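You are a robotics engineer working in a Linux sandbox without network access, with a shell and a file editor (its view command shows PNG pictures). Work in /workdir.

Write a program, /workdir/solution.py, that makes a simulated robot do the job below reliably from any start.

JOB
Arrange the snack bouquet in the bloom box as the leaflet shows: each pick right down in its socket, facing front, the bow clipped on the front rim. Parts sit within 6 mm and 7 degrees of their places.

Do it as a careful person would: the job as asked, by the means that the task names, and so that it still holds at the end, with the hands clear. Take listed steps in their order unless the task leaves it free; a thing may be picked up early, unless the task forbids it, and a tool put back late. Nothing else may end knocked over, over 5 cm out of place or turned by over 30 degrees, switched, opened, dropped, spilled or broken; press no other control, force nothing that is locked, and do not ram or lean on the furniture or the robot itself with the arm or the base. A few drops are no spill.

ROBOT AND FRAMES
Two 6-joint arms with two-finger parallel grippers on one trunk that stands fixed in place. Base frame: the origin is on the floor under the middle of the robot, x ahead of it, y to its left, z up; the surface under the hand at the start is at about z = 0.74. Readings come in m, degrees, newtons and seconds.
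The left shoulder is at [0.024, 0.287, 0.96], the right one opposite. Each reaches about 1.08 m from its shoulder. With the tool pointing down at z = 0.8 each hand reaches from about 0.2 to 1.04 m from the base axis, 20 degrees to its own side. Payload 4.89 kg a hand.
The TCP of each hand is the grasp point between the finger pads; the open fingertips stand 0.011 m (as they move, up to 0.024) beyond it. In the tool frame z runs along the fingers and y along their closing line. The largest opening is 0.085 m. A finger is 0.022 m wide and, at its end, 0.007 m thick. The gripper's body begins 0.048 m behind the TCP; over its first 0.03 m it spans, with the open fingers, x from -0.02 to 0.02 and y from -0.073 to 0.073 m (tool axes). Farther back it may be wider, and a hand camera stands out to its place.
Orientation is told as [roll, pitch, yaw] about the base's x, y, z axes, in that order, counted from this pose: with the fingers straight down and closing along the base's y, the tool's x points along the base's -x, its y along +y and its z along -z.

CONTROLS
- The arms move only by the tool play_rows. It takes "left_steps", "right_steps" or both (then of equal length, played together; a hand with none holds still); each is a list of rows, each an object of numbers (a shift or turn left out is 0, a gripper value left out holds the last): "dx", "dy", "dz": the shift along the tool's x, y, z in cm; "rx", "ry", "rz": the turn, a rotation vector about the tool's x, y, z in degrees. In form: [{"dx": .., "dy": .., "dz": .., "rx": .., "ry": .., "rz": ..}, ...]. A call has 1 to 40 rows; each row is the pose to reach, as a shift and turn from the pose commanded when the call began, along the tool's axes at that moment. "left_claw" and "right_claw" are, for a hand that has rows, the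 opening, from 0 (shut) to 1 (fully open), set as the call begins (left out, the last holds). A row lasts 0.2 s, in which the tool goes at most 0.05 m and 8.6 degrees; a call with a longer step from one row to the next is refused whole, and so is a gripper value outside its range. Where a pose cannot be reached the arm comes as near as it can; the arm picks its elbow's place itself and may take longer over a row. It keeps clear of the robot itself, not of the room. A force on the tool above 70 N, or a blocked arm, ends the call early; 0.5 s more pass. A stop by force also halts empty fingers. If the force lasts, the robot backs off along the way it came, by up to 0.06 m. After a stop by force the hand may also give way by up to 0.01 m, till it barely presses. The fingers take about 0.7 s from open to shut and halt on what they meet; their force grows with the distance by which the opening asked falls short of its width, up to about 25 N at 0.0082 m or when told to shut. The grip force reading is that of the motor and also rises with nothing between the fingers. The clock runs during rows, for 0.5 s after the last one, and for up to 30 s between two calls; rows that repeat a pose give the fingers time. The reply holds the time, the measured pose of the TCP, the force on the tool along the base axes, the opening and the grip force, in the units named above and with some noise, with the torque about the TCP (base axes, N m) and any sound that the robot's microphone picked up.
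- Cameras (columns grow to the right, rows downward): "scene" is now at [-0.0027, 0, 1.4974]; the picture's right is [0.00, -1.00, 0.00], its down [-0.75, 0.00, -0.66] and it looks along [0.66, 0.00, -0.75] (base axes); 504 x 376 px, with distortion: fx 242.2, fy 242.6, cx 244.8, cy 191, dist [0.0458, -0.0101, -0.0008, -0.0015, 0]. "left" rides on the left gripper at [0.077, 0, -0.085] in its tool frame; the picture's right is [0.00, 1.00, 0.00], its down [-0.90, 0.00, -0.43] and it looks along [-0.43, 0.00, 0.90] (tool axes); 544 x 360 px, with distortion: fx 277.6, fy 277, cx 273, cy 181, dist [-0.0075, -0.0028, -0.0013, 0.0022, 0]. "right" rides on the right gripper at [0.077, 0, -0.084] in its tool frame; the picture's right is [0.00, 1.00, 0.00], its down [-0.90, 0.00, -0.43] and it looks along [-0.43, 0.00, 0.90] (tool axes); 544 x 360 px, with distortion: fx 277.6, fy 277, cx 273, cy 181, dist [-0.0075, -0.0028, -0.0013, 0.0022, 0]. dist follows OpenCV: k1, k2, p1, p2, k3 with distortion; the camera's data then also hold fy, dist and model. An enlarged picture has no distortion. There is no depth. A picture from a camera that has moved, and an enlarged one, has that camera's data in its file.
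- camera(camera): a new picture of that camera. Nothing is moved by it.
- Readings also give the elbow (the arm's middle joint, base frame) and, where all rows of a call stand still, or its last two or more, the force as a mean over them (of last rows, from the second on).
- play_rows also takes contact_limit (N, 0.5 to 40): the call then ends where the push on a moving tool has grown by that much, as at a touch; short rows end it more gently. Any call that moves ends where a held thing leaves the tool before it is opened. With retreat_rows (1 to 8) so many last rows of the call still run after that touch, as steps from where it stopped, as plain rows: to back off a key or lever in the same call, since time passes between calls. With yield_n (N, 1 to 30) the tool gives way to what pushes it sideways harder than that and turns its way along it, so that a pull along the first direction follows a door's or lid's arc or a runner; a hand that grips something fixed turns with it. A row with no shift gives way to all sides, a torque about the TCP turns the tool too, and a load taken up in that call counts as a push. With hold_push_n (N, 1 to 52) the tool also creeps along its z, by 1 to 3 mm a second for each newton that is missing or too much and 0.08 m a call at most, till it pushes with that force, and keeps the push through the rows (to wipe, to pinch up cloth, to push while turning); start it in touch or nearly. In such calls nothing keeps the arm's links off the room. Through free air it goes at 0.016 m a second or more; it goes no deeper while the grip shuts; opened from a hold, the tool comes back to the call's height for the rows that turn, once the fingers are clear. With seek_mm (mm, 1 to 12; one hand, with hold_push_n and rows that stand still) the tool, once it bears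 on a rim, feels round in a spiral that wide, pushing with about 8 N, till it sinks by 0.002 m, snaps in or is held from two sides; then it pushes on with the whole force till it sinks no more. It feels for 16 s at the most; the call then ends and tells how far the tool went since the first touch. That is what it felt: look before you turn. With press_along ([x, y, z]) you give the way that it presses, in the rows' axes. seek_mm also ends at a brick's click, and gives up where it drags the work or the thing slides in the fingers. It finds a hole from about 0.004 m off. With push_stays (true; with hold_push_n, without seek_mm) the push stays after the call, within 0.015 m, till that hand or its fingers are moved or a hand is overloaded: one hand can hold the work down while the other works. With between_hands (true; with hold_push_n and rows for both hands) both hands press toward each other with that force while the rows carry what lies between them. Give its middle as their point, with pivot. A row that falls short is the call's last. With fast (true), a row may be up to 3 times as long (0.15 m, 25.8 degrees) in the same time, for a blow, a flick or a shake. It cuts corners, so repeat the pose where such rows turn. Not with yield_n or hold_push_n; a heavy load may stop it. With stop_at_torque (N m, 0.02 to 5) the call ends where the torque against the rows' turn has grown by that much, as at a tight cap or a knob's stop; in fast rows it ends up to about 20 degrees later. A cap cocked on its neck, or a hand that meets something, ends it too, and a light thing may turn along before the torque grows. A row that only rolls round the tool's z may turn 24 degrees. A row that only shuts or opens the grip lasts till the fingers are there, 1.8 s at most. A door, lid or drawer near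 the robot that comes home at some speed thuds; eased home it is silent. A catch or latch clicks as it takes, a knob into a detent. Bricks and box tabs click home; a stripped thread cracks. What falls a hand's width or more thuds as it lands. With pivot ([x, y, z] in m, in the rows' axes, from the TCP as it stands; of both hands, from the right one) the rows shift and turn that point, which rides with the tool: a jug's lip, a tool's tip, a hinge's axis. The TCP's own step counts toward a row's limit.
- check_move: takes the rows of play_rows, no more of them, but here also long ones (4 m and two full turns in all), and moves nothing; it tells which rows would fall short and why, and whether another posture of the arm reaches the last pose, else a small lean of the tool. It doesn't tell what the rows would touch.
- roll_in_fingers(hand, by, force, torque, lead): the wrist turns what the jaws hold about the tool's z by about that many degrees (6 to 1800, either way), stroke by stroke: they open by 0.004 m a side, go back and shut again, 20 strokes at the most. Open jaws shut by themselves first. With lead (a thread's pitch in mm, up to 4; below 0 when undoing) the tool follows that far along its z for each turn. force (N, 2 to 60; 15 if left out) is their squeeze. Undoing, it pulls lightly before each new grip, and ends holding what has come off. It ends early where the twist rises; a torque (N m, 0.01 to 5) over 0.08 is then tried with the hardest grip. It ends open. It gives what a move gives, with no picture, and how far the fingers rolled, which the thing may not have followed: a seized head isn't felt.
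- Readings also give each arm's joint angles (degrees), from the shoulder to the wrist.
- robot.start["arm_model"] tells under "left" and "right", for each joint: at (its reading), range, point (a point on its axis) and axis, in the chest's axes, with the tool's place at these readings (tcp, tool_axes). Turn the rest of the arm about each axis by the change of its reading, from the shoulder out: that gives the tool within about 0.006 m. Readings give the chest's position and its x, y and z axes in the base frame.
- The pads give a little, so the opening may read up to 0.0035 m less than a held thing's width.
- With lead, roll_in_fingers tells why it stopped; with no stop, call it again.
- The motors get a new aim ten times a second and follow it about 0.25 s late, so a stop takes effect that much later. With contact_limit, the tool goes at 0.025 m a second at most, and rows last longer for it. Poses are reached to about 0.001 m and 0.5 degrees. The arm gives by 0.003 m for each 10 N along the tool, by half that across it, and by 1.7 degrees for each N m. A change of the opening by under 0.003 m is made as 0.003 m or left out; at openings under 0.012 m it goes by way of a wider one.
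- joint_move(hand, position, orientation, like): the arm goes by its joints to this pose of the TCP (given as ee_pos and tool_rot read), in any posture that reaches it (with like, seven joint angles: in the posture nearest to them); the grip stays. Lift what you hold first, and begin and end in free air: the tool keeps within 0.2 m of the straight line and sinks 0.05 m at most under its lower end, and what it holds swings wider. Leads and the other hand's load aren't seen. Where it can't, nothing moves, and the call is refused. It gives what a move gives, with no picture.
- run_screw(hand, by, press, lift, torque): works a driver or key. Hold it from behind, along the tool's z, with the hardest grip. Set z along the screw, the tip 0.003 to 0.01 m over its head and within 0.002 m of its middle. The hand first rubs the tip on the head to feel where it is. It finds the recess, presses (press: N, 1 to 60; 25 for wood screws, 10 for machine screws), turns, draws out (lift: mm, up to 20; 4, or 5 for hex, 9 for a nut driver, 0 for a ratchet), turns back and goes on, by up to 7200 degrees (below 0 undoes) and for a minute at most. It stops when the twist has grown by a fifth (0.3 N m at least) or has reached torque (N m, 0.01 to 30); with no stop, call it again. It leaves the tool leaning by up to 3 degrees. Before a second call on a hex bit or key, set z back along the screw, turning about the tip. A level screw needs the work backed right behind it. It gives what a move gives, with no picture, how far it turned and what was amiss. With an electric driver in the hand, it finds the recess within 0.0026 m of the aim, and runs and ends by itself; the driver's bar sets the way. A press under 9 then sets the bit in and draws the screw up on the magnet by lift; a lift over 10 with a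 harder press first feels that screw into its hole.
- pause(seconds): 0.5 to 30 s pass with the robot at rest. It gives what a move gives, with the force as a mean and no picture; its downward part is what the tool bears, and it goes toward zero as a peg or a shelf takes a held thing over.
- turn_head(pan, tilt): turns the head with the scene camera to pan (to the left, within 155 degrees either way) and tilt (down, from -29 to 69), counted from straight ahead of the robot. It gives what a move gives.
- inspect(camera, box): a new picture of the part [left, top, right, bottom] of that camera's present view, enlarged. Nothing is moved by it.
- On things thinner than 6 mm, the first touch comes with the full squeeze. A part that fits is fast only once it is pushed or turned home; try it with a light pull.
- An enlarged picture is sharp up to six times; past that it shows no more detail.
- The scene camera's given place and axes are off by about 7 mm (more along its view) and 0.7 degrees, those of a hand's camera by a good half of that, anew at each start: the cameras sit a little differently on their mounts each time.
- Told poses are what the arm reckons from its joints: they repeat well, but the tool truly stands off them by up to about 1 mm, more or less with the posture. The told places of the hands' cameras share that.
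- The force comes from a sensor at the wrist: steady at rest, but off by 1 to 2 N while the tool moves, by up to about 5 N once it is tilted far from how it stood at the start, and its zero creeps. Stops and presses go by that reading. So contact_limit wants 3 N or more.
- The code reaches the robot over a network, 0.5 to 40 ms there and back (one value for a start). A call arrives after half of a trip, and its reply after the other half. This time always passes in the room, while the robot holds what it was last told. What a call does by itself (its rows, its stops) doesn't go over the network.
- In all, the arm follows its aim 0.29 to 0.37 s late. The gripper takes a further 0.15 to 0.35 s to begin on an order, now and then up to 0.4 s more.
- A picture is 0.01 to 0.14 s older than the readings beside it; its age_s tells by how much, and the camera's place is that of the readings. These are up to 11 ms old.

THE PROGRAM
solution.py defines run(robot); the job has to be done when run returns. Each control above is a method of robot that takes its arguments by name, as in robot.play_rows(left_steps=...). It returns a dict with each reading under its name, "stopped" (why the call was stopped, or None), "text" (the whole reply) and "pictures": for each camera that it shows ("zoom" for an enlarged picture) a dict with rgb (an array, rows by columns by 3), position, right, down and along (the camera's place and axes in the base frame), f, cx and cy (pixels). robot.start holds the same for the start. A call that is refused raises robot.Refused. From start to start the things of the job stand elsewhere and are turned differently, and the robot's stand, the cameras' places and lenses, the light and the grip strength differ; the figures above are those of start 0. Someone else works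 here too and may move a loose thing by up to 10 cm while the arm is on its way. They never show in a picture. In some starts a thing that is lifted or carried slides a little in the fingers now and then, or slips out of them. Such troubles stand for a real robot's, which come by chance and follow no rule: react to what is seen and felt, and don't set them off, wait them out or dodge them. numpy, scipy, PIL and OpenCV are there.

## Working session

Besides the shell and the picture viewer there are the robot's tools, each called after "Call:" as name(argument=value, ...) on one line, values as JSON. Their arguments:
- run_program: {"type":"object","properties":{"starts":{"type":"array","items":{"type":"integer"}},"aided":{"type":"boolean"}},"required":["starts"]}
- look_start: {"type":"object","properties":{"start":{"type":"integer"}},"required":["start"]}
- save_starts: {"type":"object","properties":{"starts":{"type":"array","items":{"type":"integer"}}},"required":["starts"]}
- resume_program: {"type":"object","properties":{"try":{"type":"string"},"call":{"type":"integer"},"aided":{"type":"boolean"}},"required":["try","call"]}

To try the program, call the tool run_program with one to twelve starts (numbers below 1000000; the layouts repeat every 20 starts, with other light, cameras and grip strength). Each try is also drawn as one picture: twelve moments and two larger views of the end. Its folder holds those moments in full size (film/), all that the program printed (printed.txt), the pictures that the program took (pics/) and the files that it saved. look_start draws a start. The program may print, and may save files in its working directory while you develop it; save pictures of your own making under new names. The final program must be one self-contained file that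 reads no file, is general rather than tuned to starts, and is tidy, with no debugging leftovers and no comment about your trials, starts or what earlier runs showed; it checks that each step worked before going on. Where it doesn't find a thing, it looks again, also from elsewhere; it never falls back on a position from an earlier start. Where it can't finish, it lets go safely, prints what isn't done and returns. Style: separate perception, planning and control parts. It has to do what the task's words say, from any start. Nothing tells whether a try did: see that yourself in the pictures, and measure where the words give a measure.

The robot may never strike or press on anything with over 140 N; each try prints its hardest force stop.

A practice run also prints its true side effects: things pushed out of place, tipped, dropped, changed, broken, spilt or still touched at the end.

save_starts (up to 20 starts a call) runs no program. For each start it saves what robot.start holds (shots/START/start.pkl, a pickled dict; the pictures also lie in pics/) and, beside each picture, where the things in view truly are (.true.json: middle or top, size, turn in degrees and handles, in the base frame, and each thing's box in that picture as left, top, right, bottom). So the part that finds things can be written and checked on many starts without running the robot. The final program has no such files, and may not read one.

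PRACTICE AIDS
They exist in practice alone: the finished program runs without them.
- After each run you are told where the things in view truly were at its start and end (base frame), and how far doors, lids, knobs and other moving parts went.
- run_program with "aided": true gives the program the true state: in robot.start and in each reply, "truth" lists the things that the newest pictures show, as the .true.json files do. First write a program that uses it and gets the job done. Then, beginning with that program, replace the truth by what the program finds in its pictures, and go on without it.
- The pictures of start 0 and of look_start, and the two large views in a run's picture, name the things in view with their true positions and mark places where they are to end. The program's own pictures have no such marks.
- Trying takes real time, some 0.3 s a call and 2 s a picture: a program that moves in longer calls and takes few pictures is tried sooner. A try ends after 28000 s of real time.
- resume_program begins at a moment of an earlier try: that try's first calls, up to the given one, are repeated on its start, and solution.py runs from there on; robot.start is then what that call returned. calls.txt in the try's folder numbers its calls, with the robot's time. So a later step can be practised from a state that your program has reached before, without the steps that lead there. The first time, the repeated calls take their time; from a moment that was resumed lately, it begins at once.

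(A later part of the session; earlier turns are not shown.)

```bash
cd /workdir && cat src/40_planning.py
```

```text
# ======================================================================================
# Planning
# ======================================================================================

UP = np.array([0, 0, 1.0])
TABLETOP = block((0, 1500), 1500, (640, 740))
TRUNK = block((-250, 130), 330, (700, 1100)) + block((-120, 70), 110, (1100, 1600))
LIFT = 0.048
LEVERS = np.radians([0.8, 0.8, 0.7, 0.5, 0.5, 0.15])  # about how far a degree of each joint moves things


class Trouble(Exception):
    """A step could not be done as planned."""


class World:
    """All that is known of the table."""

    def __init__(self, hands):
        self.hands, self.box, self.racks, self.parts = hands, None, [], []
        self.clutter = block((450, 1500), 1500, (740, 1010))
        self.bare = []      # places on the table
        self.missing = []   # (kind, where it was last)

    def other(self, hand):
        return self.hands[hand is self.hands[0]]

    def load(self, carrier):
        return [part for part in self.parts if part.carrier is carrier]

    def racked(self, kind):
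        return [part for part in self.parts if part.model is kind and part.carrier in self.racks]

    def lying(self, kind):
        return [part for part in self.load(None) if part.model is kind]

    def cargo(self, carrier):
        """Solids of a carrier's load, in its own frame."""
        return join(part.model.solids.at(part.local) for part in self.load(carrier))

    def things(self, *without):
        """Solids of the things and arms, but for those named and what these carry."""
        things = [thing for thing in [self.box] + self.racks + self.parts if thing and thing.carrier not in without]
        return join(each.solids() for each in things + self.hands if each not in without)

    def mover(self, hand, gap, *without, load=Solids(), more=Solids()):
        fixed = self.things(hand, *without) + self.clutter + TABLETOP + TRUNK + more
        return Mover(hand.arm, gripper(gap) + load, fixed)

    def carrier(self, hand, *without):
        """The mover for a hand as it is, with what it holds."""
        return self.mover(hand, hand.gap, *without, load=self.cargo(hand))


class Mover:
    """An arm with its tool among solids that stand still."""

    def __init__(self, arm, tool, fixed):
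        self.arm, self.fixed = arm, fixed
        self.body = arm.links[1:] + tool
        self.frame = np.minimum(np.arange(1, len(self.body) + 1), 4)

    def room(self, q, limit):
        poses = self.arm.frames(q)[:, self.frame] @ self.body.poses
        return np.concatenate([gaps(part, self.body.halves, self.fixed, limit)
                               for part in np.array_split(poses, 1 + len(poses) // 40)])

    def strain(self, tools, least, ample=0.02):
        """How awkward each series of tool poses is; inf if out of reach, or with less room than the least."""
        q = self.arm.joints(tools)
        fine = self.arm.allows(q).all(1)
        cost = np.full(len(tools), np.inf)
        if fine.any():
            q, tools = q[fine], tools[fine]
            room = self.room(q.reshape(-1, 6), ample).reshape(q.shape[:2]).min(1)
            awkward = 2 * (1 + tools[..., 2, 2]) + ramp(q[..., 2], 40, 14) ** 2 + ramp(np.abs(q[..., 5]), 150, 170) / 2
            cost[fine] = np.where(room < least, np.inf, 3 * (1 - room / ample) ** 2 + awkward.max(1))
        return cost

    def stopovers(self, start, goal, count):
        """Postures to try between two tool poses: next to either of them, and anywhere between."""
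        tools = []
        for T in (start, goal):
            ways = np.vstack([np.zeros(3), T[:3, 0], -T[:3, 0], T[:3, 1], -T[:3, 1], (-1, 0, 0)]) * (1, 1, 0)
            tools += [pose(way * far + UP * high) @ T for way in ways for far in (0.05, 0.12) for high in (0.02, 0.1, 0.2)]
            tools += [T @ shift(z=-back) for back in (0.04, 0.1)] + [pose(UP * 0.28) @ T]
        q = self.arm.joints(np.array([start, goal]))
        blends = self.arm.tool(q[0] + RANDOM.uniform(-0.1, 1.1, (count, 6)) * (q[1] - q[0]))
        blends[:, :3, 3] += RANDOM.uniform((-0.2, -0.15, -0.03), (0.04, 0.15, 0.28), (count, 3))
        q = self.arm.joints(np.concatenate([tools, blends]))
        return q[self.arm.allows(q)]

    def route(self, start, goal, slope, count, trail):
        """Postures from one tool pose to another. The room asked for grows with the distance from both."""
        ends = np.array([start, goal])
        nodes = self.arm.joints(ends)
        if not np.isfinite(nodes).all():
            return None
        spare = self.room(nodes, 0.03)

        def clear(q):
            far = np.linalg.norm(self.arm.tool(q)[:, None, :3, 3] - ends[:, :3, 3], axis=2)
            return self.room(q, 0.03) > np.minimum(spare + slope * far, 0.012 + 0.12 * slope).min(1) - 0.002

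        def passable(a, b):
            count = int(np.linalg.norm((b - a) * LEVERS) / 0.008) + 2
            return all(clear(np.linspace(a, b, n)).all() for n in (8, count))

        if passable(*nodes):
            return nodes
        more = np.unique(np.vstack([self.stopovers(start, goal, count), *trail]), axis=0)
        nodes = np.vstack([nodes, more[clear(more)]])
        cost, proven = np.linalg.norm((nodes[:, None] - nodes) * LEVERS, axis=2) ** 1.2 + 0.06, set()
        for _ in range(4 * count):
            length, before = dijkstra(cost, indices=1, return_predecessors=True)
            if np.isinf(length[0]):
                break
            path = [0]
            while path[-1] != 1:
                path.append(before[path[-1]])
            for a, b in zip(path, path[1:]):
                if (a, b) not in proven and not passable(nodes[a], nodes[b]):
                    cost[a, b] = cost[b, a] = np.inf
                    break
                proven.add((a, b))
            else:
                return nodes[path]
        return None


def plan_route(world, hand, tool, efforts):
    """Postures that take the hand to a pose with as much room as can be had, or None."""
    mover = world.carrier(hand)
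    routes = (mover.route(hand.pose, tool, slope, count, hand.trail[-12:]) for slope, count in efforts)
    return next((route for route in routes if route is not None), None)


def backed_off(tools, up, distance):
    """Tool poses drawn back from a part: as nearly along up as the pads can slide."""
    closing = tools[..., :3, 1]
    away = tools.copy()
    away[..., :3, 3] += distance * unit(up - (closing @ up)[..., None] * closing)
    return away


def sights(target, headings, tilts, distances):
    """Tool poses whose camera has the target in the part of its picture that the fingers leave free."""
    aim = np.radians(17)
    aims = CAMERA[:3, 3] + np.outer(distances, (-np.sin(aim), 0, np.cos(aim)))
    turns = turn("z", headings)[:, None] @ turn("y", np.degrees(aim) - np.array(tilts)) @ DOWN
    return (pose(target) @ turns[:, :, None] @ placed(-aims)).reshape(-1, 4, 4)


def viewpoints(mover, points, screen, count, tilts, distances, axis=UP, first=None):
    """Tool poses from which the camera sees the points past the screen, from different sides of the axis."""
    tools = sights(points.mean(0), np.arange(0, 360, 15), tilts, distances)
    cost = mover.strain(tools[:, None], 0.02, 0.04) / 2
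    eyes = (tools @ CAMERA)[:, :3, 3]
    for k in np.flatnonzero(np.isfinite(cost)):
        hidden = screen.hide(eyes[k], points).mean()
        cost[k] += 6 * hidden if hidden < 0.8 else np.inf
    sides, chosen = unit(np.cross(eyes - points.mean(0), axis)), []
    while len(chosen) < count and np.isfinite(cost.min()):
        k = np.argmin(cost + (0 if chosen or first is None else 30 * (sides @ first) ** 2))
        chosen.append(tools[k])
        alike = sides @ sides[k]
        cost += np.where(alike > 0.9, np.inf, 3 * alike ** 2 if count < 3 else 1.5 * alike)
    return sorted(chosen, key=lambda T: mover.arm.joints(T)[5])


def above(world, hand, tool, thing):
    """The tool pose raised, as far as the arm allows, until the hand and its load are over a thing and its load."""
    lowest = (gripper(hand.gap) + world.cargo(hand)).at(tool).corners()[:, 2].min()
    highest = (thing.model.solids + world.cargo(thing)).at(thing.pose).corners()[:, 2].max()
    tools = placed(np.outer(np.linspace(max(highest + 0.02 - lowest, 0), 0, 8), UP), tool[None])
    return tools[np.isfinite(world.carrier(hand, world.other(hand)).strain(tools[:, None], 0.005)).argmax()]


def top_grips(kind):
    """Tool poses in a part's frame that take it from above, and how little each is liked."""
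    if kind is BOW:  # across its loops, with the fingers in front of the box's wall
        options = [(turn("y", roll) @ turn("x", lean) @ shift(y=-0.011) @ turn("z", 90), (lean / 45) ** 2 + abs(roll) / 9)
                   for lean in range(0, 57, 7) for roll in range(-18, 19, 6)]
    else:
        options = [(turn("y", lean) @ shift(z=-0.0125), (lean / 36) ** 2) for lean in range(-36, 37, 12)]
    grips = [pose(kind.hold) @ T @ turn("z", side) @ DOWN @ shift(z=-fingertip(kind.thickness))
             for T, _ in options for side in (0, 180)]
    return np.array(grips), np.repeat([cost for _, cost in options], 2)


def strain_at(world, hand, part, place, grips):
    """The strain of taking the part up from a place, or of setting it there, with each grip."""
    mover = world.mover(hand, part.model.opening, part, world.other(hand))
    tools = np.stack([backed_off(place @ grips, place[:3, 2], d) for d in np.linspace(0, LIFT, 5)], 1)
    return mover.strain(tools, 0.001, 0.012)


def plan_fetch(world, part, seat):
    """The cost, the hand and the grip that take a part from its rack to its seat in the box."""
    grips, dislike = top_grips(part.model)
    costs = np.array([dislike + strain_at(world, hand, part, part.pose, grips)
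                      + strain_at(world, hand, part, world.box.pose @ seat, grips)
                      + 2 * np.linalg.norm((hand.arm.base - part.pose)[:2, 3]) for hand in world.hands])
    side, k = np.unravel_index(costs.argmin(), costs.shape)
    return costs.min(), world.hands[side], grips[k]


def gauge_views(world, hand, kind, tool, place):
    """Two poses from which the other hand's camera sees a part at a place, held by the hand at the tool pose."""
    helper, holder = world.other(hand), hand.solids(tool)
    mover = world.mover(helper, helper.gap, hand, more=holder + kind.solids.at(place))
    return viewpoints(mover, apply(place, kind.foot), holder + kind.solids.only("").at(place), 2, (45, 60),
                      (0.23, 0.27), place[:3, 2], place[:3, 0] if kind is BOW else None)


def plan_station(world, hand, part, goal):
    """A tool pose over bare table, on the way to the goal, where the other hand can look at the held part."""
    points = np.concatenate([world.bare + UP * height for height in (0.09, 0.17)])
    places = placed(points, turn("z", np.arange(0, 360, 30)))
    tools = places @ inv(part.local)
    detour = sum(np.linalg.norm((hand.arm.joints(tools) - hand.arm.joints(T)) * LEVERS, axis=1) for T in (hand.pose, goal))
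    rank = np.repeat(np.tile(np.arange(len(world.bare)), 2), 12)
    cost = (world.carrier(hand, world.other(hand)).strain(tools[:, None], 0.025, 0.05) + np.nan_to_num(detour)
            + 0.1 * rank + 5 * places[:, 2, 3])
    for k in np.argsort(cost)[:40]:
        if np.isfinite(cost[k]) and len(gauge_views(world, hand, part.model, tools[k], places[k])) == 2:
            return tools[k]
    raise Trouble(f"no room to look at the {part.model.name} in the hand")


def plan_pinch(world, hand, part):
    """Ways to pinch a lying pick from above by its stick or its packet: (cost, grip, width, opening), the best first."""
    kind, up = part.model, np.sign(part.pose[2, 1])
    holds = [(0.008, 0.0, np.arange(0.014, kind.bare - 0.0105, 0.006), (0.006, 0.003, 0.0008), 1.0)]
    if kind.thickness > 0.01:
        holds.append((2 * kind.solids.halves[-1, 0], -0.007, kind.bare + np.array([0.02, 0.034]), (0.005, 0.002), 0.0))
    facing = pose(axes=np.array([[0, up, 0], [0, 0, -up], [-1, 0, 0]]))
    ground = TABLETOP + join(rack.solids().only("wood") for rack in world.racks)
    rest = world.things(hand, world.other(hand), part) + world.clutter
    rest, ways = rest[rest.colours != "wood"], []
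    for (width, y, heights, depths, base), spare in itertools.product(holds, (0.014, 0.008)):
        options = list(itertools.product(heights, depths, (0, -15, 15, -30, 30), (0, 180)))
        grips = np.array([shift(0, y - up * depth, z) @ facing @ turn("y", lean) @ turn("z", side)
                          @ shift(z=-fingertip(width)) for z, depth, lean, side in options])
        tools = np.stack([backed_off(part.pose @ grips, UP, d) for d in (0, 0.01, 0.025, LIFT)], 1)
        cost = (Mover(hand.arm, gripper(width + spare), rest).strain(tools, 0.0005, 0.008)
                + [base + abs(lean) / 30 + 0.002 / depth + 10 * abs(z - 0.03) + 0.008 / spare for z, depth, lean, _ in options])
        cost[np.isinf(Mover(hand.arm, gripper(width), ground).strain(tools[:, :1], 0.0003))] = np.inf
        ways += [(c, grip, width, width + spare) for c, grip in zip(cost, grips) if np.isfinite(c)]
    return sorted(ways, key=lambda way: way[0])


def plan_taking(world, giver, kind, tool, place, grips, costs):
    """The cost and the grip with which the other hand takes a pick that the giver holds at a place."""
    taking = world.mover(world.other(giver), kind.opening, giver, more=giver.solids(tool, 0.03))
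    tools = np.stack([backed_off(place @ grips, place[:3, 2], d) for d in (0, LIFT / 2, LIFT)], 1)
    total = costs + taking.strain(tools, 0.004, 0.02)
    return total.min(), grips[total.argmin()]


def plan_meeting(world, giver, kind, pinch, grips, costs):
    """Where the giver offers a pinched pick to the other hand: the cost and the pick's pose."""
    taker, best = world.other(giver), (np.inf, None)
    turns = turn("z", np.arange(0, 360, 30))[:, None] @ turn("x", np.array([-60, -45, -30, 30, 45, 60])) @ pose(-kind.hold)
    places = placed(np.concatenate([world.bare[:4] + UP * height for height in (0.17, 0.25)]), turns.reshape(-1, 4, 4))
    giving = world.mover(giver, 0.01, taker, load=kind.solids.at(inv(pinch)))
    offer = giving.strain((places @ pinch)[:, None], 0.025, 0.05) + 5 * (places[:, 2, 3] - TABLE)
    lean = 2 * (1 - places[:, 2, 2]) - 1.5 * places[:, 1, 2] * taker.arm.sign
    for k in np.argsort(offer + lean)[:16]:
        if np.isfinite(offer[k]):
            cost = offer[k] + plan_taking(world, giver, kind, places[k] @ pinch, places[k], grips, costs)[0]
            if cost < best[0] and len(gauge_views(world, giver, kind, places[k] @ pinch, places[k])) == 2:
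                best = cost, places[k]
    return best


def box_grips(world, hand, part, seat):
    """The grips from above, and the cost of setting the part in its seat with each."""
    grips, dislike = top_grips(part.model)
    return grips, dislike + strain_at(world, hand, part, world.box.pose @ seat, grips)


def plan_rescue(world, part, seat):
    """For a lying pick: the hand that pinches it for the other one, its grip, the width gripped and the opening."""
    plans = []
    for giver in world.hands:
        grips, costs = box_grips(world, world.other(giver), part, seat)
        for cost, pinch, *gaps_used in plan_pinch(world, giver, part)[:6] if np.isfinite(costs).any() else []:
            meeting = plan_meeting(world, giver, part.model, pinch, grips, costs)[0]
            if np.isfinite(meeting):
                plans.append((cost + meeting, giver, pinch, *gaps_used))
                break
    if not plans:
        raise Trouble(f"no way to pick up the {part.model.name} where it lies")
    return min(plans, key=lambda plan: plan[0])[1:]
```

```bash
cd /workdir && cat src/50_control.py
```

```text
# ======================================================================================
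# Control
# ======================================================================================

ROW_KEYS = "dx", "dy", "dz", "rx", "ry", "rz"
TOUCH = 4.0
TRIES = 8
NUDGES = np.array([(0, 0), (0, 0), (0, 1.5), (0, -1.5), (1.5, 0), (-1.5, 0)]) * MM


class Moved(Trouble):
    """The box or a rack is not where it was."""

    def __init__(self, stand):
        super().__init__(f"the {stand.model.name} is not where it was")
        self.stand = stand


class Eye(Camera):
    """A camera of the robot."""

    def __init__(self, robot, name):
        super().__init__()
        self.robot, self.name = robot, name
        picture = robot.start["pictures"][name]
        self.f, self.centre = picture["f"], np.array([picture["cx"], picture["cy"]])
        self.size = np.array(picture["rgb"].shape[1::-1])
        self.balanced(picture["rgb"])

    def view(self, directions, known, slack=0.4 * MM):
        """An enlarged picture that takes in the directions, which are given in the camera's frame."""
        pixels = np.clip(self.f * directions[:, :2] / np.maximum(directions[:, 2:], 0.01) + self.centre, 0, self.size)
        size = self.size * np.clip((np.ptp(pixels, axis=0) / self.size).max(), 0.2, 1)
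        corner = np.clip((pixels.min(0) + pixels.max(0) - size) / 2, 0, self.size - size)
        reply = self.robot.inspect(camera=self.name, box=[int(round(v)) for v in (*corner, *corner + size)])
        return View(reply["pictures"]["zoom"], self, known, slack)


class Hand:
    """One arm with its gripper and camera."""

    def __init__(self, robot, side):
        self.robot, self.side, self.arm, self.eye = robot, side, Arm(side), Eye(robot, side)
        self.home, self.held_gap, self.trail = shift(0.4, 0.62 * self.arm.sign, 1.12) @ DOWN, 0.0, []
        self.read(robot.start)

    def read(self, reply):
        axes = Rotation.from_euler("xyz", reply[f"{self.side}_tool_rot"], degrees=True).as_matrix()
        self.pose = pose(reply[f"{self.side}_ee_pos"], axes) @ DOWN
        self.gap = reply[f"{self.side}_finger_gap"]

    def solids(self, tool=None, gap=None):
        tool = self.pose if tool is None else tool
        links = self.arm.links.at(self.arm.frames(np.nan_to_num(self.arm.joints(tool)))[:4])
        return links + gripper(self.gap if gap is None else gap).at(tool)

    def view(self, points, margin, known, slack=0.4 * MM):
        local = apply(inv(self.pose @ CAMERA @ self.eye.mount), points)
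        return self.eye.view((local[:, None] + CORNERS * (margin, margin, 0)).reshape(-1, 3), known, slack)

    def play(self, tools, **options):
        """Go through the tool poses, a row for each; True if a touch has ended the move."""
        for start in range(0, len(tools), 39):
            steps = untwist(inv(self.pose) @ tools[start:start + 39]) * np.repeat((100, 180 / np.pi), 3)
            rows = [dict(zip(ROW_KEYS, step)) for step in steps.tolist()]
            try:
                reply = self.robot.play_rows(**{f"{self.side}_steps": rows + rows[-1:]}, **options)
            except self.robot.Refused as refusal:
                raise Trouble(str(refusal)) from refusal
            self.read(reply)
            why = reply["stopped"]
            if why and "as much as was asked" in why:
                return True
            if why:
                raise Trouble(why)
        return False

    def fingers(self, gap):
        self.play(np.repeat(self.pose[None], 3, 0), **{f"{self.side}_claw": min(gap / FULL_GAP, 1.0)})

    def swing(self, q, pace):
        """Go straight in the joints, easing off and on."""
        start = self.arm.joints(self.pose)
        self.trail.append(start)
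        tools = self.arm.tool(np.linspace(start, q, 41))
        length, angle = apart(tools[:-1], tools[1:])
        rows = 40 * max(length.max() / 0.042, angle.max() / 7.6) / pace
        calls = int(rows // 35) + 1
        speeds = np.convolve(np.ones(int(rows / calls) + 1), np.ones(3))
        for call in range(calls):
            self.play(self.arm.tool(start + np.outer(call + speeds.cumsum() / speeds.sum(), q - start) / calls))

    def line(self, tool):
        self.play(between(self.pose, tool))

    def feel(self, tool, step, force=TOUCH):
        """Go straight and slowly; True if a touch has ended the move."""
        return self.play(between(self.pose, tool, step), contact_limit=force)

    def force(self):
        reply = self.robot.pause(seconds=1.5)
        self.read(reply)
        return np.array(reply[f"{self.side}_contact_force"])

    def settle(self, tool):
        """Take out what is left of the error at a pose."""
        for _ in range(2):
            distance, angle = apart(self.pose, tool)
            if distance > 0.3 * MM or angle > 0.12:
                self.line(tool)


class Job:
    def __init__(self, robot):
        self.robot, self.head = robot, Eye(robot, "scene")
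        self.hands = [Hand(robot, "left"), Hand(robot, "right")]
        self.world = World(self.hands)
        self.surfaces = []

    # ---- moving ----

    def move(self, hand, tool, first=True):
        """Take the hand to a pose, round all that is known; the other hand makes way if it has to."""
        world, other = self.world, self.world.other(hand)
        route = plan_route(world, hand, tool, [(0.15, 120), (0.1, 300)])
        if route is None and first and not world.load(other):
            with contextlib.suppress(Trouble):
                self.move(other, other.home, first=False)
        if route is None:
            route = plan_route(world, hand, tool, [(0.1, 300), (0.05, 400), (0.0, 400)])
        if route is None:
            raise Trouble(f"no free way for the {hand.side} hand")
        for q in route[1:]:
            hand.swing(q, 0.8 if world.load(hand) else 1.0)
        if apart(hand.pose, tool)[0] > 0.005:
            raise Trouble(f"the {hand.side} hand did not get where it was sent")

    def rest(self, hand):
        if apart(hand.pose, hand.home)[0] > 0.01:
            self.move(hand, hand.home)

    def arms(self):
        return join(hand.solids() for hand in self.hands).grown(0.0015)

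    def nearest_hand(self, place):
        free = [hand for hand in self.hands if not self.world.load(hand)]
        return min(free, key=lambda hand: np.linalg.norm(hand.arm.base[:2, 3] - place[:2]))

    # ---- looking ----

    def look_round(self, hand, points, margin, known, count, tilts, distances):
        """Pictures of the points from several sides."""
        world = self.world
        if not world.load(world.other(hand)):
            self.rest(world.other(hand))
        if hand.gap < 0.08:
            hand.fingers(FULL_GAP)
        views = []
        for tool in viewpoints(world.carrier(hand), points, known + world.clutter, count, tilts, distances):
            self.move(hand, tool)
            views.append(hand.view(points, margin, known + self.arms()))
        if len(views) < 2:
            raise Trouble("no place to look from")
        return views

    def overview(self, pan, tilt):
        self.robot.turn_head(pan=pan, tilt=tilt)
        return self.head.view(CORNERS[1::2] * (0.6, 0.4, 1), self.arms())

    def find_stands(self):
        """Where the box and the racks stand, roughly."""
        world, places = self.world, on_table(np.arange(0.3, 1.1, 0.008), np.arange(-0.7, 0.7, 0.008))
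        stands = [Thing(BOX, np.eye(4))] + [Thing(model, np.eye(4)) for model, _ in RACKS]
        parts = [Thing(kind, seat, rack) for rack, (_, seats) in zip(stands[1:], RACKS) for kind, seat in seats]
        wanted = list(stands)
        for pan, tilt in ((0, 50), (22, 50), (-22, 50), (0, 40), (0, 62)):
            view = self.overview(pan, tilt)
            if not len(world.bare):
                world.bare = bare_places([view])
            for stand in list(wanted):
                stand.local, score = find_stand([view], stand.model, [p for p in parts if p.carrier is stand], places)
                if score > 0.1:
                    wanted.remove(stand)
            if not wanted:
                world.box, world.racks, world.parts = stands[0], stands[1:], parts
                return
        raise Trouble(f"the {wanted[0].model.name} is not to be seen")

    def scan(self, rack):
        """Three pictures a little apart, for what else stands round the rack and the box."""
        hand, behind = self.nearest_hand(rack.pose[:3, 3]), rack.pose[:3, 1]
        target = (rack.pose + self.world.box.pose)[:3, 3] / 2 + 0.1 * behind + 0.12 * UP
        heading = np.degrees(np.arctan2(behind[1], behind[0]))
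        tools = sights(target, heading + np.array([0, -20, 20]), (45, 35), (0.5, 0.56))
        tools = tools[:, None] @ CAMERA @ placed(np.array([(0, 0, 0), (0.04, 0, 0), (0, -0.04, 0)])) @ inv(CAMERA)
        cost = self.world.carrier(hand).strain(tools, 0.02, 0.04) + 0.1 * np.arange(len(tools))
        views = []
        for tool in tools[cost.argmin()]:
            self.move(hand, tool)
            views.append(hand.eye.view(CORNERS[1::2], self.arms()))
        self.surfaces.append((views[0], surface_points(views)))
        self.rest(hand)

    def map_clutter(self, tolerance):
        points = np.concatenate([apply(view.pose, local) for view, local in self.surfaces])
        points = points[points[:, 2] > TABLE + 0.035]
        self.world.clutter = columns_under(points[self.world.things(*self.hands).distance(points) > tolerance])

    def calibrate(self, hand):
        """How the hand's camera sits on its mount, and where the box stands, from all round the box."""
        box = self.world.box
        for _ in range(2):
            views = self.look_round(hand, apply(box.pose, ring(95, 56, 60)), 0.03,
                                    self.world.things(box, *self.hands), 6, (10, 25, 40), (0.24, 0.3, 0.36))
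            guess, _ = find_stand(views, BOX, [], around(box.pose[:3, 3], 0.12, 0.008))
            found = fit(views, BOX.solids, guess, spread_of(0.01, 3) * LEVEL, 0.008, spread_of(0.005, 0.4))
            box.local = found.pose
            if found.share > 0.55:
                hand.eye.mount = hand.eye.mount @ found.mount
                return
        raise Trouble("the box does not look as it should")

    def take_stock(self, rack):
        """Where a rack stands, which of its parts are in it, and where the others lie."""
        hand = self.nearest_hand(rack.pose[:3, 3])
        views = self.look_round(hand, apply(rack.pose, ring(83, 110, 30)), 0.1, Solids(), 3, (25, 40), (0.36, 0.42))
        self.locate(rack, views, 0.04)
        self.count(rack, views)
        self.find_missing(views, rack.pose[:3, 3], 0.22)

    def count(self, stand, views):
        """Strike off the parts that the pictures do not show in the box or the rack."""
        screen = self.world.things(*self.hands)
        for part in self.world.load(stand):
            if presence(views, part, screen) < 0.45:
                self.lose(part, stand.pose[:3, 3])

    def search_for(self, stand, views, radius):
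        heading = np.degrees(np.arctan2(stand.pose[1, 0], stand.pose[0, 0]))
        return find_stand(views, stand.model, self.world.load(stand), around(stand.pose[:3, 3], radius, 0.008),
                          heading + np.arange(-48, 49, 4))

    def locate(self, stand, views, radius):
        """Set the pose of the box or a rack from pictures; with a radius, it is first searched for that far."""
        guess = self.search_for(stand, views, radius)[0] if radius else stand.pose
        solids = stand.model.solids + self.world.cargo(stand).grown(0.002).blank()
        found = fit(views, solids, guess, spread_of(0.003, 1) * LEVEL, 0.004 if radius else 0.002)
        if found.share < 0.4 or found.count < 25:
            raise Moved(stand)
        stand.local = found.pose

    def lose(self, part, place):
        self.world.parts.remove(part)
        self.world.missing.append((part.model, place))

    def spot(self, views, kind, place, radius, *without):
        """The pose of a pick that the pictures show lying near the place, or None."""
        standing = self.world.things(*self.hands, *without)
        masked = [view.masked(standing[standing.colours != "wood"].grown(0.002)) for view in views]
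        found, score = find_lying(masked, kind, place, radius)
        return found if score > 0.15 else None

    def find_missing(self, views, place, radius, reach=None):
        """Search the pictures round a place for the picks that were last within reach of it."""
        world = self.world
        for entry in list(world.missing):
            if entry[0] is not BOW and np.linalg.norm((entry[1] - place)[:2]) < (reach or radius):
                found = self.spot(views, entry[0], place, radius)
                if found is not None:
                    world.missing = [other for other in world.missing if other is not entry]
                    world.parts.append(Thing(entry[0], found))

    def survey(self):
        for hand in self.hands:
            self.rest(hand)
        self.find_stands()
        for rack in self.world.racks:
            self.scan(rack)
        self.map_clutter(0.04)
        for hand in self.hands:
            self.calibrate(hand)
        for rack in self.world.racks:
            self.take_stock(rack)
        self.map_clutter(0.02)

    def find_again(self, stand):
        """Find the box or a rack after it has been moved."""
        for hand in self.hands:
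            self.park(hand)
        place = stand.pose[:3, 3]
        view = self.overview(float(np.degrees(np.arctan2(place[1], place[0]))), 50)
        found, score = self.search_for(stand, [view], 0.15)
        if score > 0.03:
            stand.local = found
        hand = self.nearest_hand(place)
        self.locate(stand, self.look_round(hand, stand.solids().corners(), 0.06, Solids(), 3, (15, 30), (0.42, 0.5)), 0.1)

    def watch(self, hand, stand):
        """Set the pose of the box or a rack from where the hand is."""
        known = self.world.things(stand, *self.hands) + self.arms() + self.world.cargo(hand).at(hand.pose).grown(0.003)
        self.locate(stand, [hand.view(stand.solids().corners(), 0.01, known)], 0)

    def hunt(self, kind):
        """Look for a missing pick: where it was last, then all over the table."""
        world = self.world
        last = np.array([*next(place for model, place in world.missing if model is kind)[:2], TABLE])
        others = sorted(on_table((0.36, 0.56, 0.76), (-0.4, -0.2, 0, 0.2, 0.4)), key=lambda p: np.linalg.norm(p - last))
        for place in [last] + others:
            try:
                views = self.look_round(self.nearest_hand(place), place + ring(70, 70, 5), 0.08, Solids(), 3,
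                                        (15, 30, 45), (0.34, 0.42))
            except Trouble:
                continue
            self.find_missing(views, place, 0.17, 2.0)
            if world.lying(kind):
                return
        raise Trouble(f"the {kind.name} is nowhere to be seen")

    def study(self, part):
        """Set the pose of a lying pick from close by."""
        kind, world = part.model, self.world
        points = apply(part.pose, np.vstack([kind.foot, kind.head]))
        middle = apply(part.pose, (0, 0, kind.bare / 2))
        views = self.look_round(self.nearest_hand(middle), points, 0.025, world.things(part, *self.hands), 3,
                                (20, 35, 50), (0.24, 0.3, 0.36))
        guess = self.spot(views, kind, middle, 0.03, part)
        found = guess is not None and fit(views, kind.solids, guess, spread_of(0.003, (4, 4, 3)), 0.003, step=MM)
        if not found or found.share < 0.3:
            self.lose(part, middle)
            raise Trouble(f"the {kind.name} is not where it lay")
        part.local = found.pose

    def gauge(self, hand, part):
        """Measure how the part sits in the fingers, with the cameras of both hands."""
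        helper, kind = self.world.other(hand), part.model
        points, views = apply(part.pose, np.vstack([kind.foot, kind.head])), []
        for tool in gauge_views(self.world, hand, kind, hand.pose, part.pose):
            self.move(helper, tool)
            views.append(helper.view(points, 0.02, self.arms(), MM))
        if len(views) < 2:
            raise Trouble(f"no room to look at the {kind.name} in the hand")
        found = find_held(views + [hand.view(points, 0.02, self.arms())], part, hand.pose, hand.gap)
        if found.share < 0.4:
            raise Trouble(f"the {kind.name} is not to be seen in the hand")
        part.local = inv(hand.pose) @ found.pose

    def audit(self):
        """Look at the box from several sides, for whether all that was set in it stands there."""
        box = self.world.box
        hand = self.nearest_hand(box.pose[:3, 3])
        views = self.look_round(hand, apply(box.pose, ring(95, 56, 80)), 0.03, self.world.things(box, *self.hands), 4,
                                (35, 50), (0.32, 0.4))
        self.locate(box, views, 0)
        self.count(box, views)

    # ---- handling ----

    def grasp(self, hand, part, grip, width):
        """From a little way off, close the fingers on a part."""
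        goal = part.pose @ grip
        if hand.feel(goal, 2 * MM):
            if apart(hand.pose, goal)[0] > 0.004:
                raise Trouble(f"the fingers met something on their way to the {part.model.name}")
            hand.line(hand.pose @ shift(z=-0.5 * MM))
        hand.fingers(0)
        if not 0.4 * width < hand.gap < width + 0.006:
            raise Trouble(f"the fingers did not close on the {part.model.name}")
        hand.held_gap = hand.gap
        part.pass_to(hand)

    def take(self, hand, part, grip):
        """Draw a part out of its rack."""
        world, rack = self.world, part.carrier
        self.rest(world.other(hand))
        hand.fingers(FULL_GAP)
        self.move(hand, above(world, hand, backed_off(part.pose @ grip, UP, LIFT), rack))
        self.watch(hand, rack)
        hand.fingers(part.model.opening)
        self.move(hand, backed_off(part.pose @ grip, UP, LIFT))
        try:
            self.grasp(hand, part, grip, part.model.thickness)
        except Trouble:
            self.withdraw(hand, part.model.opening)
            self.take_stock(rack)
            if hand.gap < 0.001 and part in world.parts:
                self.lose(part, rack.pose[:3, 3])
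            raise
        hand.feel(pose(UP * LIFT) @ hand.pose, 4 * MM, 12)

    def pick_up(self, part, seat):
        """Pinch a lying pick and lift it."""
        world = self.world
        self.study(part)
        hand, pinch, width, opening = plan_rescue(world, part, seat)
        self.rest(world.other(hand))
        hand.fingers(opening)
        self.move(hand, backed_off(part.pose @ pinch, UP, LIFT))
        view = hand.view(apply(part.pose, part.model.foot), 0.04, self.arms())
        if presence([view], part, world.things(*self.hands)) < 0.2:
            raise Trouble(f"the {part.model.name} is not where it lay")
        try:
            self.grasp(hand, part, pinch, width)
        except Trouble:
            self.withdraw(hand, opening)
            raise
        hand.feel(backed_off(hand.pose, UP, LIFT), 3 * MM, 12)

    def hand_over(self, giver, part, seat):
        """Give a pinched pick to the other hand, which takes it by its head."""
        world, kind, taker = self.world, part.model, self.world.other(giver)
        grips, costs = box_grips(world, taker, part, seat)
        _, place = plan_meeting(world, giver, kind, inv(part.local), grips, costs)
        if place is None:
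            raise Trouble(f"no room to pass the {kind.name} from hand to hand")
        self.move(giver, place @ inv(part.local))
        self.gauge(giver, part)
        cost, grip = plan_taking(world, giver, kind, giver.pose, part.pose, grips, costs)
        if np.isinf(cost):
            raise Trouble(f"the {kind.name} has slid too far in the fingers")
        taker.fingers(kind.opening)
        self.move(taker, backed_off(part.pose @ grip, part.pose[:3, 2], LIFT))
        try:
            self.grasp(taker, part, grip, kind.thickness)
        except Trouble:
            self.withdraw(taker, kind.opening)
            raise
        self.withdraw(giver, giver.gap + 0.02)
        self.rest(giver)

    def push_home(self, hand, part, tool):
        """Push a part from just over its seat right down; how hard the seat held it back, or None if it missed."""
        axis, halfway = part.pose[:3, 2], part.model.way_in[2][2, 3]

        def left():
            return (hand.pose - tool(0))[:3, 3] @ axis

        free = hand.force() @ axis
        if hand.feel(tool(halfway), MM, 10) and left() > halfway + 0.005:
            return None
        drag = hand.force() @ axis - free
        for force, within in ((9, 0.0015), (16, 0.008), (28, 0.008)):
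            if hand.feel(tool(-0.009), MM, force) and left() < within:
                print("home", drag, left())
                return drag
        return None

    def set_in(self, hand, part, seat, attempt):
        """Take the held part to its seat and let it go there."""
        world, kind, box = self.world, part.model, self.world.box
        clear, over, _ = (shift(*NUDGES[attempt % len(NUDGES)]) @ T for T in kind.way_in)

        def tool(offset):
            return box.pose @ seat @ offset @ inv(part.local)

        self.move(hand, plan_station(world, hand, part, tool(clear)))
        self.gauge(hand, part)
        self.rest(world.other(hand))
        self.move(hand, above(world, hand, tool(clear), box))
        self.watch(hand, box)
        self.move(hand, tool(clear))
        self.watch(hand, box)
        hand.feel(tool(over), 2 * MM)
        hand.settle(tool(over))
        drag = self.push_home(hand, part, lambda height: tool(shift(*over[:2, 3], height)))
        if drag is None or (drag < 1 and not attempt and kind is not BOW):
            hand.feel(tool(over), 2 * MM, 30)
            hand.feel(tool(clear), 2 * MM, 10)
            raise Trouble(f"the {kind.name} did not go into its seat")
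        part.carrier, part.local = box, seat
        hand.fingers(kind.opening)
        hand.feel(backed_off(hand.pose, part.pose[:3, 2], LIFT), 4 * MM)

    def withdraw(self, hand, opening):
        """Open the fingers and draw them back."""
        hand.fingers(opening)
        hand.feel(hand.pose @ shift(z=-LIFT), 4 * MM, 8)

    def park(self, hand):
        """Take a hand out of the way; one that holds a part stays over the table."""
        if self.world.load(hand):
            place = self.world.bare[0] + (0, 0.1 * hand.arm.sign, hand.pose[2, 3] - TABLE)
            self.move(hand, above(self.world, hand, pose(place, hand.pose[:3, :3]), self.world.racks[1]))
        else:
            self.rest(hand)

    def lay_down(self, hand, part):
        """Lower a held part onto bare table and let it go."""
        tool = plan_station(self.world, hand, part, hand.pose)
        self.move(hand, tool)
        lowest = (part.solids() + gripper(hand.gap).at(tool)).corners()[:, 2].min()
        hand.feel(pose(UP * (TABLE - lowest)) @ tool, 2 * MM)
        self.lose(part, part.pose[:3, 3])
        self.withdraw(hand, FULL_GAP)

    # ---- the job ----

    def held(self):
        """The part that is in a hand; one that has slipped out is struck off."""
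        for hand in self.hands:
            for part in self.world.load(hand):
                hand.fingers(0)
                if hand.gap > 0.4 * hand.held_gap:
                    return part
                self.lose(part, part.pose[:3, 3])
                hand.fingers(part.model.opening)
        return None

    def fetch(self, kind, seat):
        """Get a part of the kind into a hand."""
        world = self.world
        plans = [(*plan_fetch(world, part, seat), part) for part in world.racked(kind)]
        if plans:
            cost, hand, grip, part = min(plans, key=lambda plan: plan[0])
            if np.isinf(cost):
                raise Trouble(f"no grip takes the {kind.name} to its place")
            self.take(hand, part, grip)
            return part
        if not world.lying(kind):
            self.hunt(kind)
        part = world.lying(kind)[RANDOM.integers(len(world.lying(kind)))]
        self.pick_up(part, seat)
        return part

    def place(self, kind, seat):
        """Fill one seat, going on from where things stand after each trouble."""
        moved, attempt = None, -1
        for _ in range(TRIES):
            try:
                part = self.held()
                if moved:
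                    self.find_again(moved)
                    moved = None
                part = part or self.fetch(kind, seat)
                if kind is not BOW and abs(part.local[1, 0]) > 0.7:
                    self.hand_over(part.carrier, part, seat)
                attempt += 1
                self.set_in(part.carrier, part, seat, attempt)
                return
            except Trouble as trouble:
                print(f"{kind.name}: {trouble}")
                moved = trouble.stand if isinstance(trouble, Moved) else moved
        part = self.held()
        if part:
            self.lay_down(part.carrier, part)

    def empty_seats(self, steps):
        filled = [part.local for part in self.world.load(self.world.box)] if self.world.box else []
        return [(kind, seat) for step in steps for kind, seat in step if not any(seat is local for local in filled)]

    def arrange(self):
        for step in LEAFLET:
            for _ in range(2):
                seats = self.empty_seats([step])
                if not seats:
                    break
                while seats:
                    self.place(*seats.pop(int(np.argmax([bool(self.world.racked(kind)) for kind, _ in seats]))))
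                self.audit()
```

```bash
cd /workdir && cat dev/hooks.py dev/lib.py dev/main_loose.py dev/main_try.py dev/ed.py dev/sl.sh; ls runs | tail -30
```

```text
# ---------------- development hooks (not part of the final program) ----------------
import pickle, time, traceback, zlib
np.set_printoptions(precision=2, suppress=True, linewidth=170)
LOG = {'n': 0, 'truth': None, 'depth': 0, 't': 0, 'views': [], 'moves': []}
def _yaw(T): return np.degrees(np.arctan2(T[1, 0], T[0, 0]))
_logf = open('log.txt', 'w'); _print = print
def print(*a):
    _print(*a, file=_logf, flush=True)
    if a and str(a[0]).startswith('END'): _print(*a)
def _p(*a): print('%5.0f c%d' % (LOG['t'], LOG.get('calls', 0)), ' ' * LOG['depth'], *a)
class Spy:
    def __init__(s, r): s.r = r; s.start = r.start; LOG['truth'] = r.start.get('truth'); s.calls = 0
    def __getattr__(s, name):
        f = getattr(s.r, name)
        if name == 'Refused': return f
        def g(**k):
            o = f(**k); s.calls += 1; LOG['calls'] = s.calls; LOG['t'] = o.get('time', LOG['t']); LOG['last'] = o
            if o.get('truth'): LOG['truth'] = o['truth']
            if o.get('stopped') and 'as much as was' not in o['stopped']: _p('STOP', o['stopped'][:250])
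            for key in o:
                if 'sound' in key or 'heard' in key: _p('SOUND', o[key])
            return o
        return g
_view_init = View.__init__
def _vi(s, picture, camera, known, slack=0.4 * MM):
    _view_init(s, picture, camera, known, slack); LOG['n'] += 1; s.id = LOG['n']
    d = {k: v for k, v in picture.items() if k != 'rgb'}; d['png'] = cv2.imencode('.png', picture['rgb'])[1].tobytes()
    pickle.dump(dict(pic=d, cam=camera.name, mount=camera.mount, casts=list(camera.casts), known=(known.poses.astype('f4'), known.halves.astype('f4'), known.colours), slack=slack, truth=LOG['truth'], t=LOG['t'],
                     hands={h.side: (h.pose, h.gap) for h in JOB.hands}, world=_world()), open('v%03d.pk' % s.id, 'wb'))
View.__init__ = _vi
def _name(c): return None if c is None else c.side if isinstance(c, Hand) else c.model.name
def _world():
    W = JOB.world
    return dict(things=[(t.model.name, t.local, _name(t.carrier)) for t in [W.box] + W.racks + W.parts if t], bare=W.bare, missing=[(k.name, p) for k, p in W.missing])
def _short(x):
    if isinstance(x, (Thing,)): return x.model.name
    if isinstance(x, Model): return x.name
    if isinstance(x, Hand): return x.side
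    if isinstance(x, list) and x and isinstance(x[0], View): return 'v%d-%d' % (x[0].id, x[-1].id)
    if isinstance(x, Fit): return 'Fit(%s %.1f sh %.2f n %d%s)' % (x.pose[:3, 3] * 1000, _yaw(x.pose), x.share, x.count, ' mount %s' % (untwist(x.mount) * 1000) if abs(untwist(x.mount)).max() > 0 else '')
    if isinstance(x, np.ndarray) and x.shape == (4, 4): return '<%s %.0f>' % ((x[:3, 3] * 1000).round(0), _yaw(x))
    if isinstance(x, (float, np.floating)): return '%.3f' % x
    if isinstance(x, bool): return str(x)
    if isinstance(x, tuple): return '(' + ' '.join(filter(None, map(_short, x))) + ')'
    return ''
def _wrap(f, nest):
    def g(*a, **k):
        head = f.__name__ + ' ' + ' '.join(filter(None, (_short(x) for x in a if not isinstance(x, (np.ndarray, float, tuple)))))
        if nest: _p(head); LOG['depth'] += 1
        t = time.process_time()
        try: r = f(*a, **k)
        except Exception as e:
            _p('EXC in', f.__name__, type(e).__name__, str(e)[:150])
            if not isinstance(e, Trouble) and not hasattr(e, 'seen'): e.seen = 1; traceback.print_exc()
            raise
        finally: LOG['depth'] -= nest
        if not nest: _p(head, '->', _short(r), '[%.0fs]' % (time.process_time() - t) if time.process_time() - t > 3 else '')
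        return r
    g.__name__ = f.__name__
    return g
for _n in 'fit find_stand find_lying plan_rescue'.split(): globals()[_n] = _wrap(globals()[_n], 0)
for _n in [n for n, f in vars(Job).items() if callable(f) and n not in ('__init__', 'move', 'rest', 'arms', 'nearest_hand', 'look_round', 'overview', 'locate', 'map_clutter', 'watch', 'grasp', 'search_for', 'spot', 'count', 'held', 'empty_seats', 'find_missing', 'push_home', 'fetch', 'arrange', 'survey')]: setattr(Job, _n, _wrap(getattr(Job, _n), 1))
_job_init = Job.__init__
def _ji(s, robot):
    global JOB
    JOB = s; _job_init(s, robot)
Job.__init__ = _ji
_route = Mover.route
def _r(s, a, b, slope, *more):
    t = time.process_time(); r = _route(s, a, b, slope, *more); t = time.process_time() - t
    if r is None or t > 2 or len(r) > 4: _p('route', None if r is None else len(r), slope, '%.1fs' % t, s.room(np.nan_to_num(s.arm.joints(np.array([a, b]))), .03) * 1000)
    return r
Mover.route = _r
def _dump():
    c = JOB.world.clutter; pickle.dump(dict(world=_world(), clutter=(c.poses, c.halves), mounts={h.side: h.eye.mount for h in JOB.hands}), open('end.pk', 'wb'))
_feel = Hand.feel
def _f(s, tool, step, force=TOUCH):
    r = _feel(s, tool, step, force)
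    if r: _p('touch, left', untwist(inv(s.pose) @ tool)[:3] * 1000, 'F', LOG['last'][s.side + '_contact_force'], 'gap', s.gap)
    return r
Hand.feel = _f
_fingers = Hand.fingers
def _fi(s, gap):
    _fingers(s, gap)
    if gap == 0: _p('closed', s.side, s.gap * 1000, LOG['last'][s.side + '_finger_force'], LOG['last'][s.side + '_contact_force'])
Hand.fingers = _fi
_gauge = Job.gauge
def _g(s, hand, part):
    before = part.local; _gauge(s, hand, part); d = untwist(inv(before) @ part.local)
    _p('gauge moved', d[:3] * 1000, np.degrees(d[3:]), 'gap', hand.gap * 1000)
Job.gauge = _g
import glob,pickle,time,sys
_src=''.join(open(f).read() for f in sorted(glob.glob('/workdir/src/*.py')))
open('/tmp/_all.py','w').write(_src)
exec(compile(_src,'/tmp/_all.py','exec'))
np.set_printoptions(precision=2,suppress=True,linewidth=170)
def rpy(p,r): return pose(p,Rotation.from_euler('xyz',r,degrees=True).as_matrix())@DOWN
def ld(f,cam=None,known=None):
    p=pickle.load(open(f,'rb'));k=Solids() if known is None else known
    if 'ee' in p:k=k+gripper(p['gap']).grown(.001).at(rpy(p['ee'],p['rot']))
    v=View(p,cam or Camera(),k);v.raw=p;return v
def draw(v,solids,T=np.eye(4),im=None,sc=2,col=(255,255,0),step=1.5*MM):
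    if im is None:im=cv2.resize(np.clip(v.image*180,0,255).astype(np.uint8)[:,:,::-1],None,fx=sc,fy=sc,interpolation=cv2.INTER_CUBIC)
    s=solids.at(T);s=Solids(s.poses,s.halves,np.where(s.colours=='','x',s.colours))
    P,_,_=outline(s,edge_points(s,step),Solids(),v.pose[:3,3]);P=P[apply(inv(v.pose),P)[:,2]>.01]
    for u in (v.project(P)+.5)*sc-.5:cv2.circle(im,(int(round(u[0])),int(round(u[1]))),0 if sc<2 else 1,col,-1)
    return im
def mont(ims,cols,out='/workdir/v.png',sc=1,rot=True):
    ims=[i[::-1,::-1] if rot else i for i in ims]
    h=max(i.shape[0] for i in ims);w=max(i.shape[1] for i in ims)
    ims=[cv2.copyMakeBorder(np.ascontiguousarray(i),0,h-i.shape[0],0,w-i.shape[1],0) for i in ims]
    while len(ims)%cols: ims.append(np.zeros_like(ims[0]))
    m=np.vstack([np.hstack(ims[i:i+cols]) for i in range(0,len(ims),cols)])
    if sc!=1:m=cv2.resize(m,None,fx=sc,fy=sc,interpolation=cv2.INTER_CUBIC if sc>1 else cv2.INTER_AREA)
    cv2.imwrite(out,m)
def yaw(T): return np.degrees(np.arctan2(T[1,0],T[0,0]))
def tbox(truth):
    t=[t for t in truth if t['name']=='bloom box'][0];return shift(*t['centre'][:2],TABLE)@turn('z',t['yaw'])
def track(truth,i):
    if i==0:t=[t for t in truth if t['name']=='greeting pick'][0];return shift(*t['centre'][:2],TABLE)@turn('z',t['yaw'])@shift(-.048,-.03)
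    w=[t for t in truth if t['name']=='wafer pick'];return shift(*np.mean([t['centre'][:2] for t in w],0),TABLE)@turn('z',w[0]['yaw'])@shift(0,.039)
_CAMS={}
def lv(run,n,cam=None):
    """view n of a run folder"""
    d=pickle.load(open(f'{rdir(run)}/v{n:03d}.pk','rb'));p=dict(d['pic']);p['rgb']=cv2.imdecode(np.frombuffer(p['png'],np.uint8),1)
    c=cam or Camera()
    if cam is None: c.mount=d['mount']
    c.casts=list(d['casts'][:-1]);v=View(p,c,Solids(*d['known']),d['slack']);v.raw=d;v.id=n;return v
def rdir(run): return run if '/' in str(run) else sorted(glob.glob(f'/workdir/runs/{run}*'))[0]
def groups(views,pattern,T,blur): return [(n,w,round(float(likeness(views,[(n,w,p)],T[None],blur)[0]),2)) for n,w,p in pattern]
KINDS={k.name:k for k in (PINK_DAISY,WHITE_DAISY,OWL,GREETING,COCONUT,WAFER,MONEY,BOW,BOX,RACKS[0][0],RACKS[1][0])}
class H:
    def __init__(s,side,p=None,gap=.085):
        s.side=side;s.arm=Arm(side);s.gap=gap;s.trail=[];s.home=shift(.4,.62*s.arm.sign,1.12)@DOWN;s.pose=s.home if p is None else p
    solids=Hand.solids
def world_of(w,hands=None,clutter=None):
    W=World([H(k,*(hands[k] if hands else ())) for k in ('left','right')]);by={h.side:h for h in W.hands};by[None]=None
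    for n,T,c in w['things']:
        t=Thing(KINDS[n],T,by[c])
        if n=='bloom box':W.box=by[n]=t
        elif 'rack' in n:W.racks.append(t);by[n]=t
        else:W.parts.append(t)
    W.bare=w['bare'];W.missing=[(KINDS[n],p) for n,p in w['missing']]
    W.clutter=Solids() if clutter is None else Solids(*clutter,['']*len(clutter[1]))
    return W
def endw(run):
    e=pickle.load(open(rdir(run)+'/end.pk','rb'));return world_of(e['world'],None,e['clutter'])
def resid(v,solids,T,im=None,sc=2,reach=3,step=3*MM):
    """draws matched edge points: green <1px, yellow else, red none; returns im, list"""
    if im is None:im=cv2.resize(np.clip(v.image*180,0,255).astype(np.uint8)[:,:,::-1],None,fx=sc,fy=sc,interpolation=cv2.INTER_CUBIC)
    cam=inv(T)@v.pose;P,A,C=outline(solids,edge_points(solids,step),v.known.at(inv(T)),cam[:3,3]);L=apply(inv(cam),P);u=v.pixels(L)
    k=((u>6)&(u<np.array(v.hue.shape[::-1])-7)).all(1);P,A,C,L,u=P[k],A[k],C[k],L[k],u[k]
    if not len(P): return im,(P,C,np.zeros(0))
    n,o=match_edges(v,L,A@cam[:3,:3],C,reach)
    for p,oo in zip((u+.5)*sc-.5,o):cv2.circle(im,(int(round(p[0])),int(round(p[1]))),1,(0,0,255) if np.isnan(oo) else (0,255,0) if abs(oo)<1 else (0,255,255) if oo>0 else (255,100,0),-1)
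    return im,(P,C,o*L[:,2]/v.f*1000)
def crop(im,v,P,sc=2,m=10):
    u=v.project(P)*sc;a=np.clip(u.min(0)-m,0,None).astype(int);b=(u.max(0)+m).astype(int);return im[a[1]:b[1],a[0]:b[0]]
def run(robot):
    job = Job(Spy(robot)); t0 = time.process_time(); W = job.world
    try:
        job.survey(); _dump()
        racked = W.racked; W.racked = lambda kind: racked(kind) if kind is BOW else []
        for kind in [p.model for p in W.load(None)] + [k for k, _ in W.missing] + [BOW]:
            job.place(*[e for e in job.empty_seats(LEAFLET) if e[0] is kind][0]); _dump()
        for h in job.hands: job.rest(h)
        job.audit()
    except Exception: traceback.print_exc()
    _dump()
    print('END', [p.model.name for p in W.load(W.box)], 'cpu', time.process_time() - t0)
def run(robot):
    job = Job(Spy(robot)); t0 = time.process_time()
    try:
        job.survey(); _dump(); job.arrange()
        for h in job.hands: job.rest(h)
    except Exception: traceback.print_exc()
    _dump()
    print('END', [k.name for k, _ in job.empty_seats(LEAFLET)], 'cpu', time.process_time() - t0)
G,M,P,L,C=['/workdir/src/%s.py'%n for n in('10_geometry','20_models','30_perception','40_planning','50_control')]
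H='/workdir/dev/hooks.py'
def sub(f,a,b):
    s=open(f).read();assert s.count(a)==1,(f,s.count(a),a);open(f,'w').write(s.replace(a,b))
def swap(f,start,end,new):
    s=open(f).read();a=s.index(start);b=s.index(end,a+1) if end else len(s);open(f,'w').write(s[:a]+new+s[b:])
#!/bin/bash
# short log
d=$(ls -d /workdir/runs/$1* | head -1)
grep -v ' fit v\|route [0-9]\|set_in [lr]\|gauge [lr]\|closed\| take [lr]\|EXC in\|touch, left' $d/log.txt | cut -c1-${2:-150}
007_start3
007_start4
007_start6
007_start7
008_start0
008_start11
008_start12
008_start14
008_start16
008_start19
008_start3
008_start6
008_start8
008_start9
009_start2
010_start2
011_start5
012_start5
013_start5
014_start5
015_start15
015_start17
016_start0
016_start11
016_start12
016_start14
016_start16
016_start2
016_start3
016_start9
```

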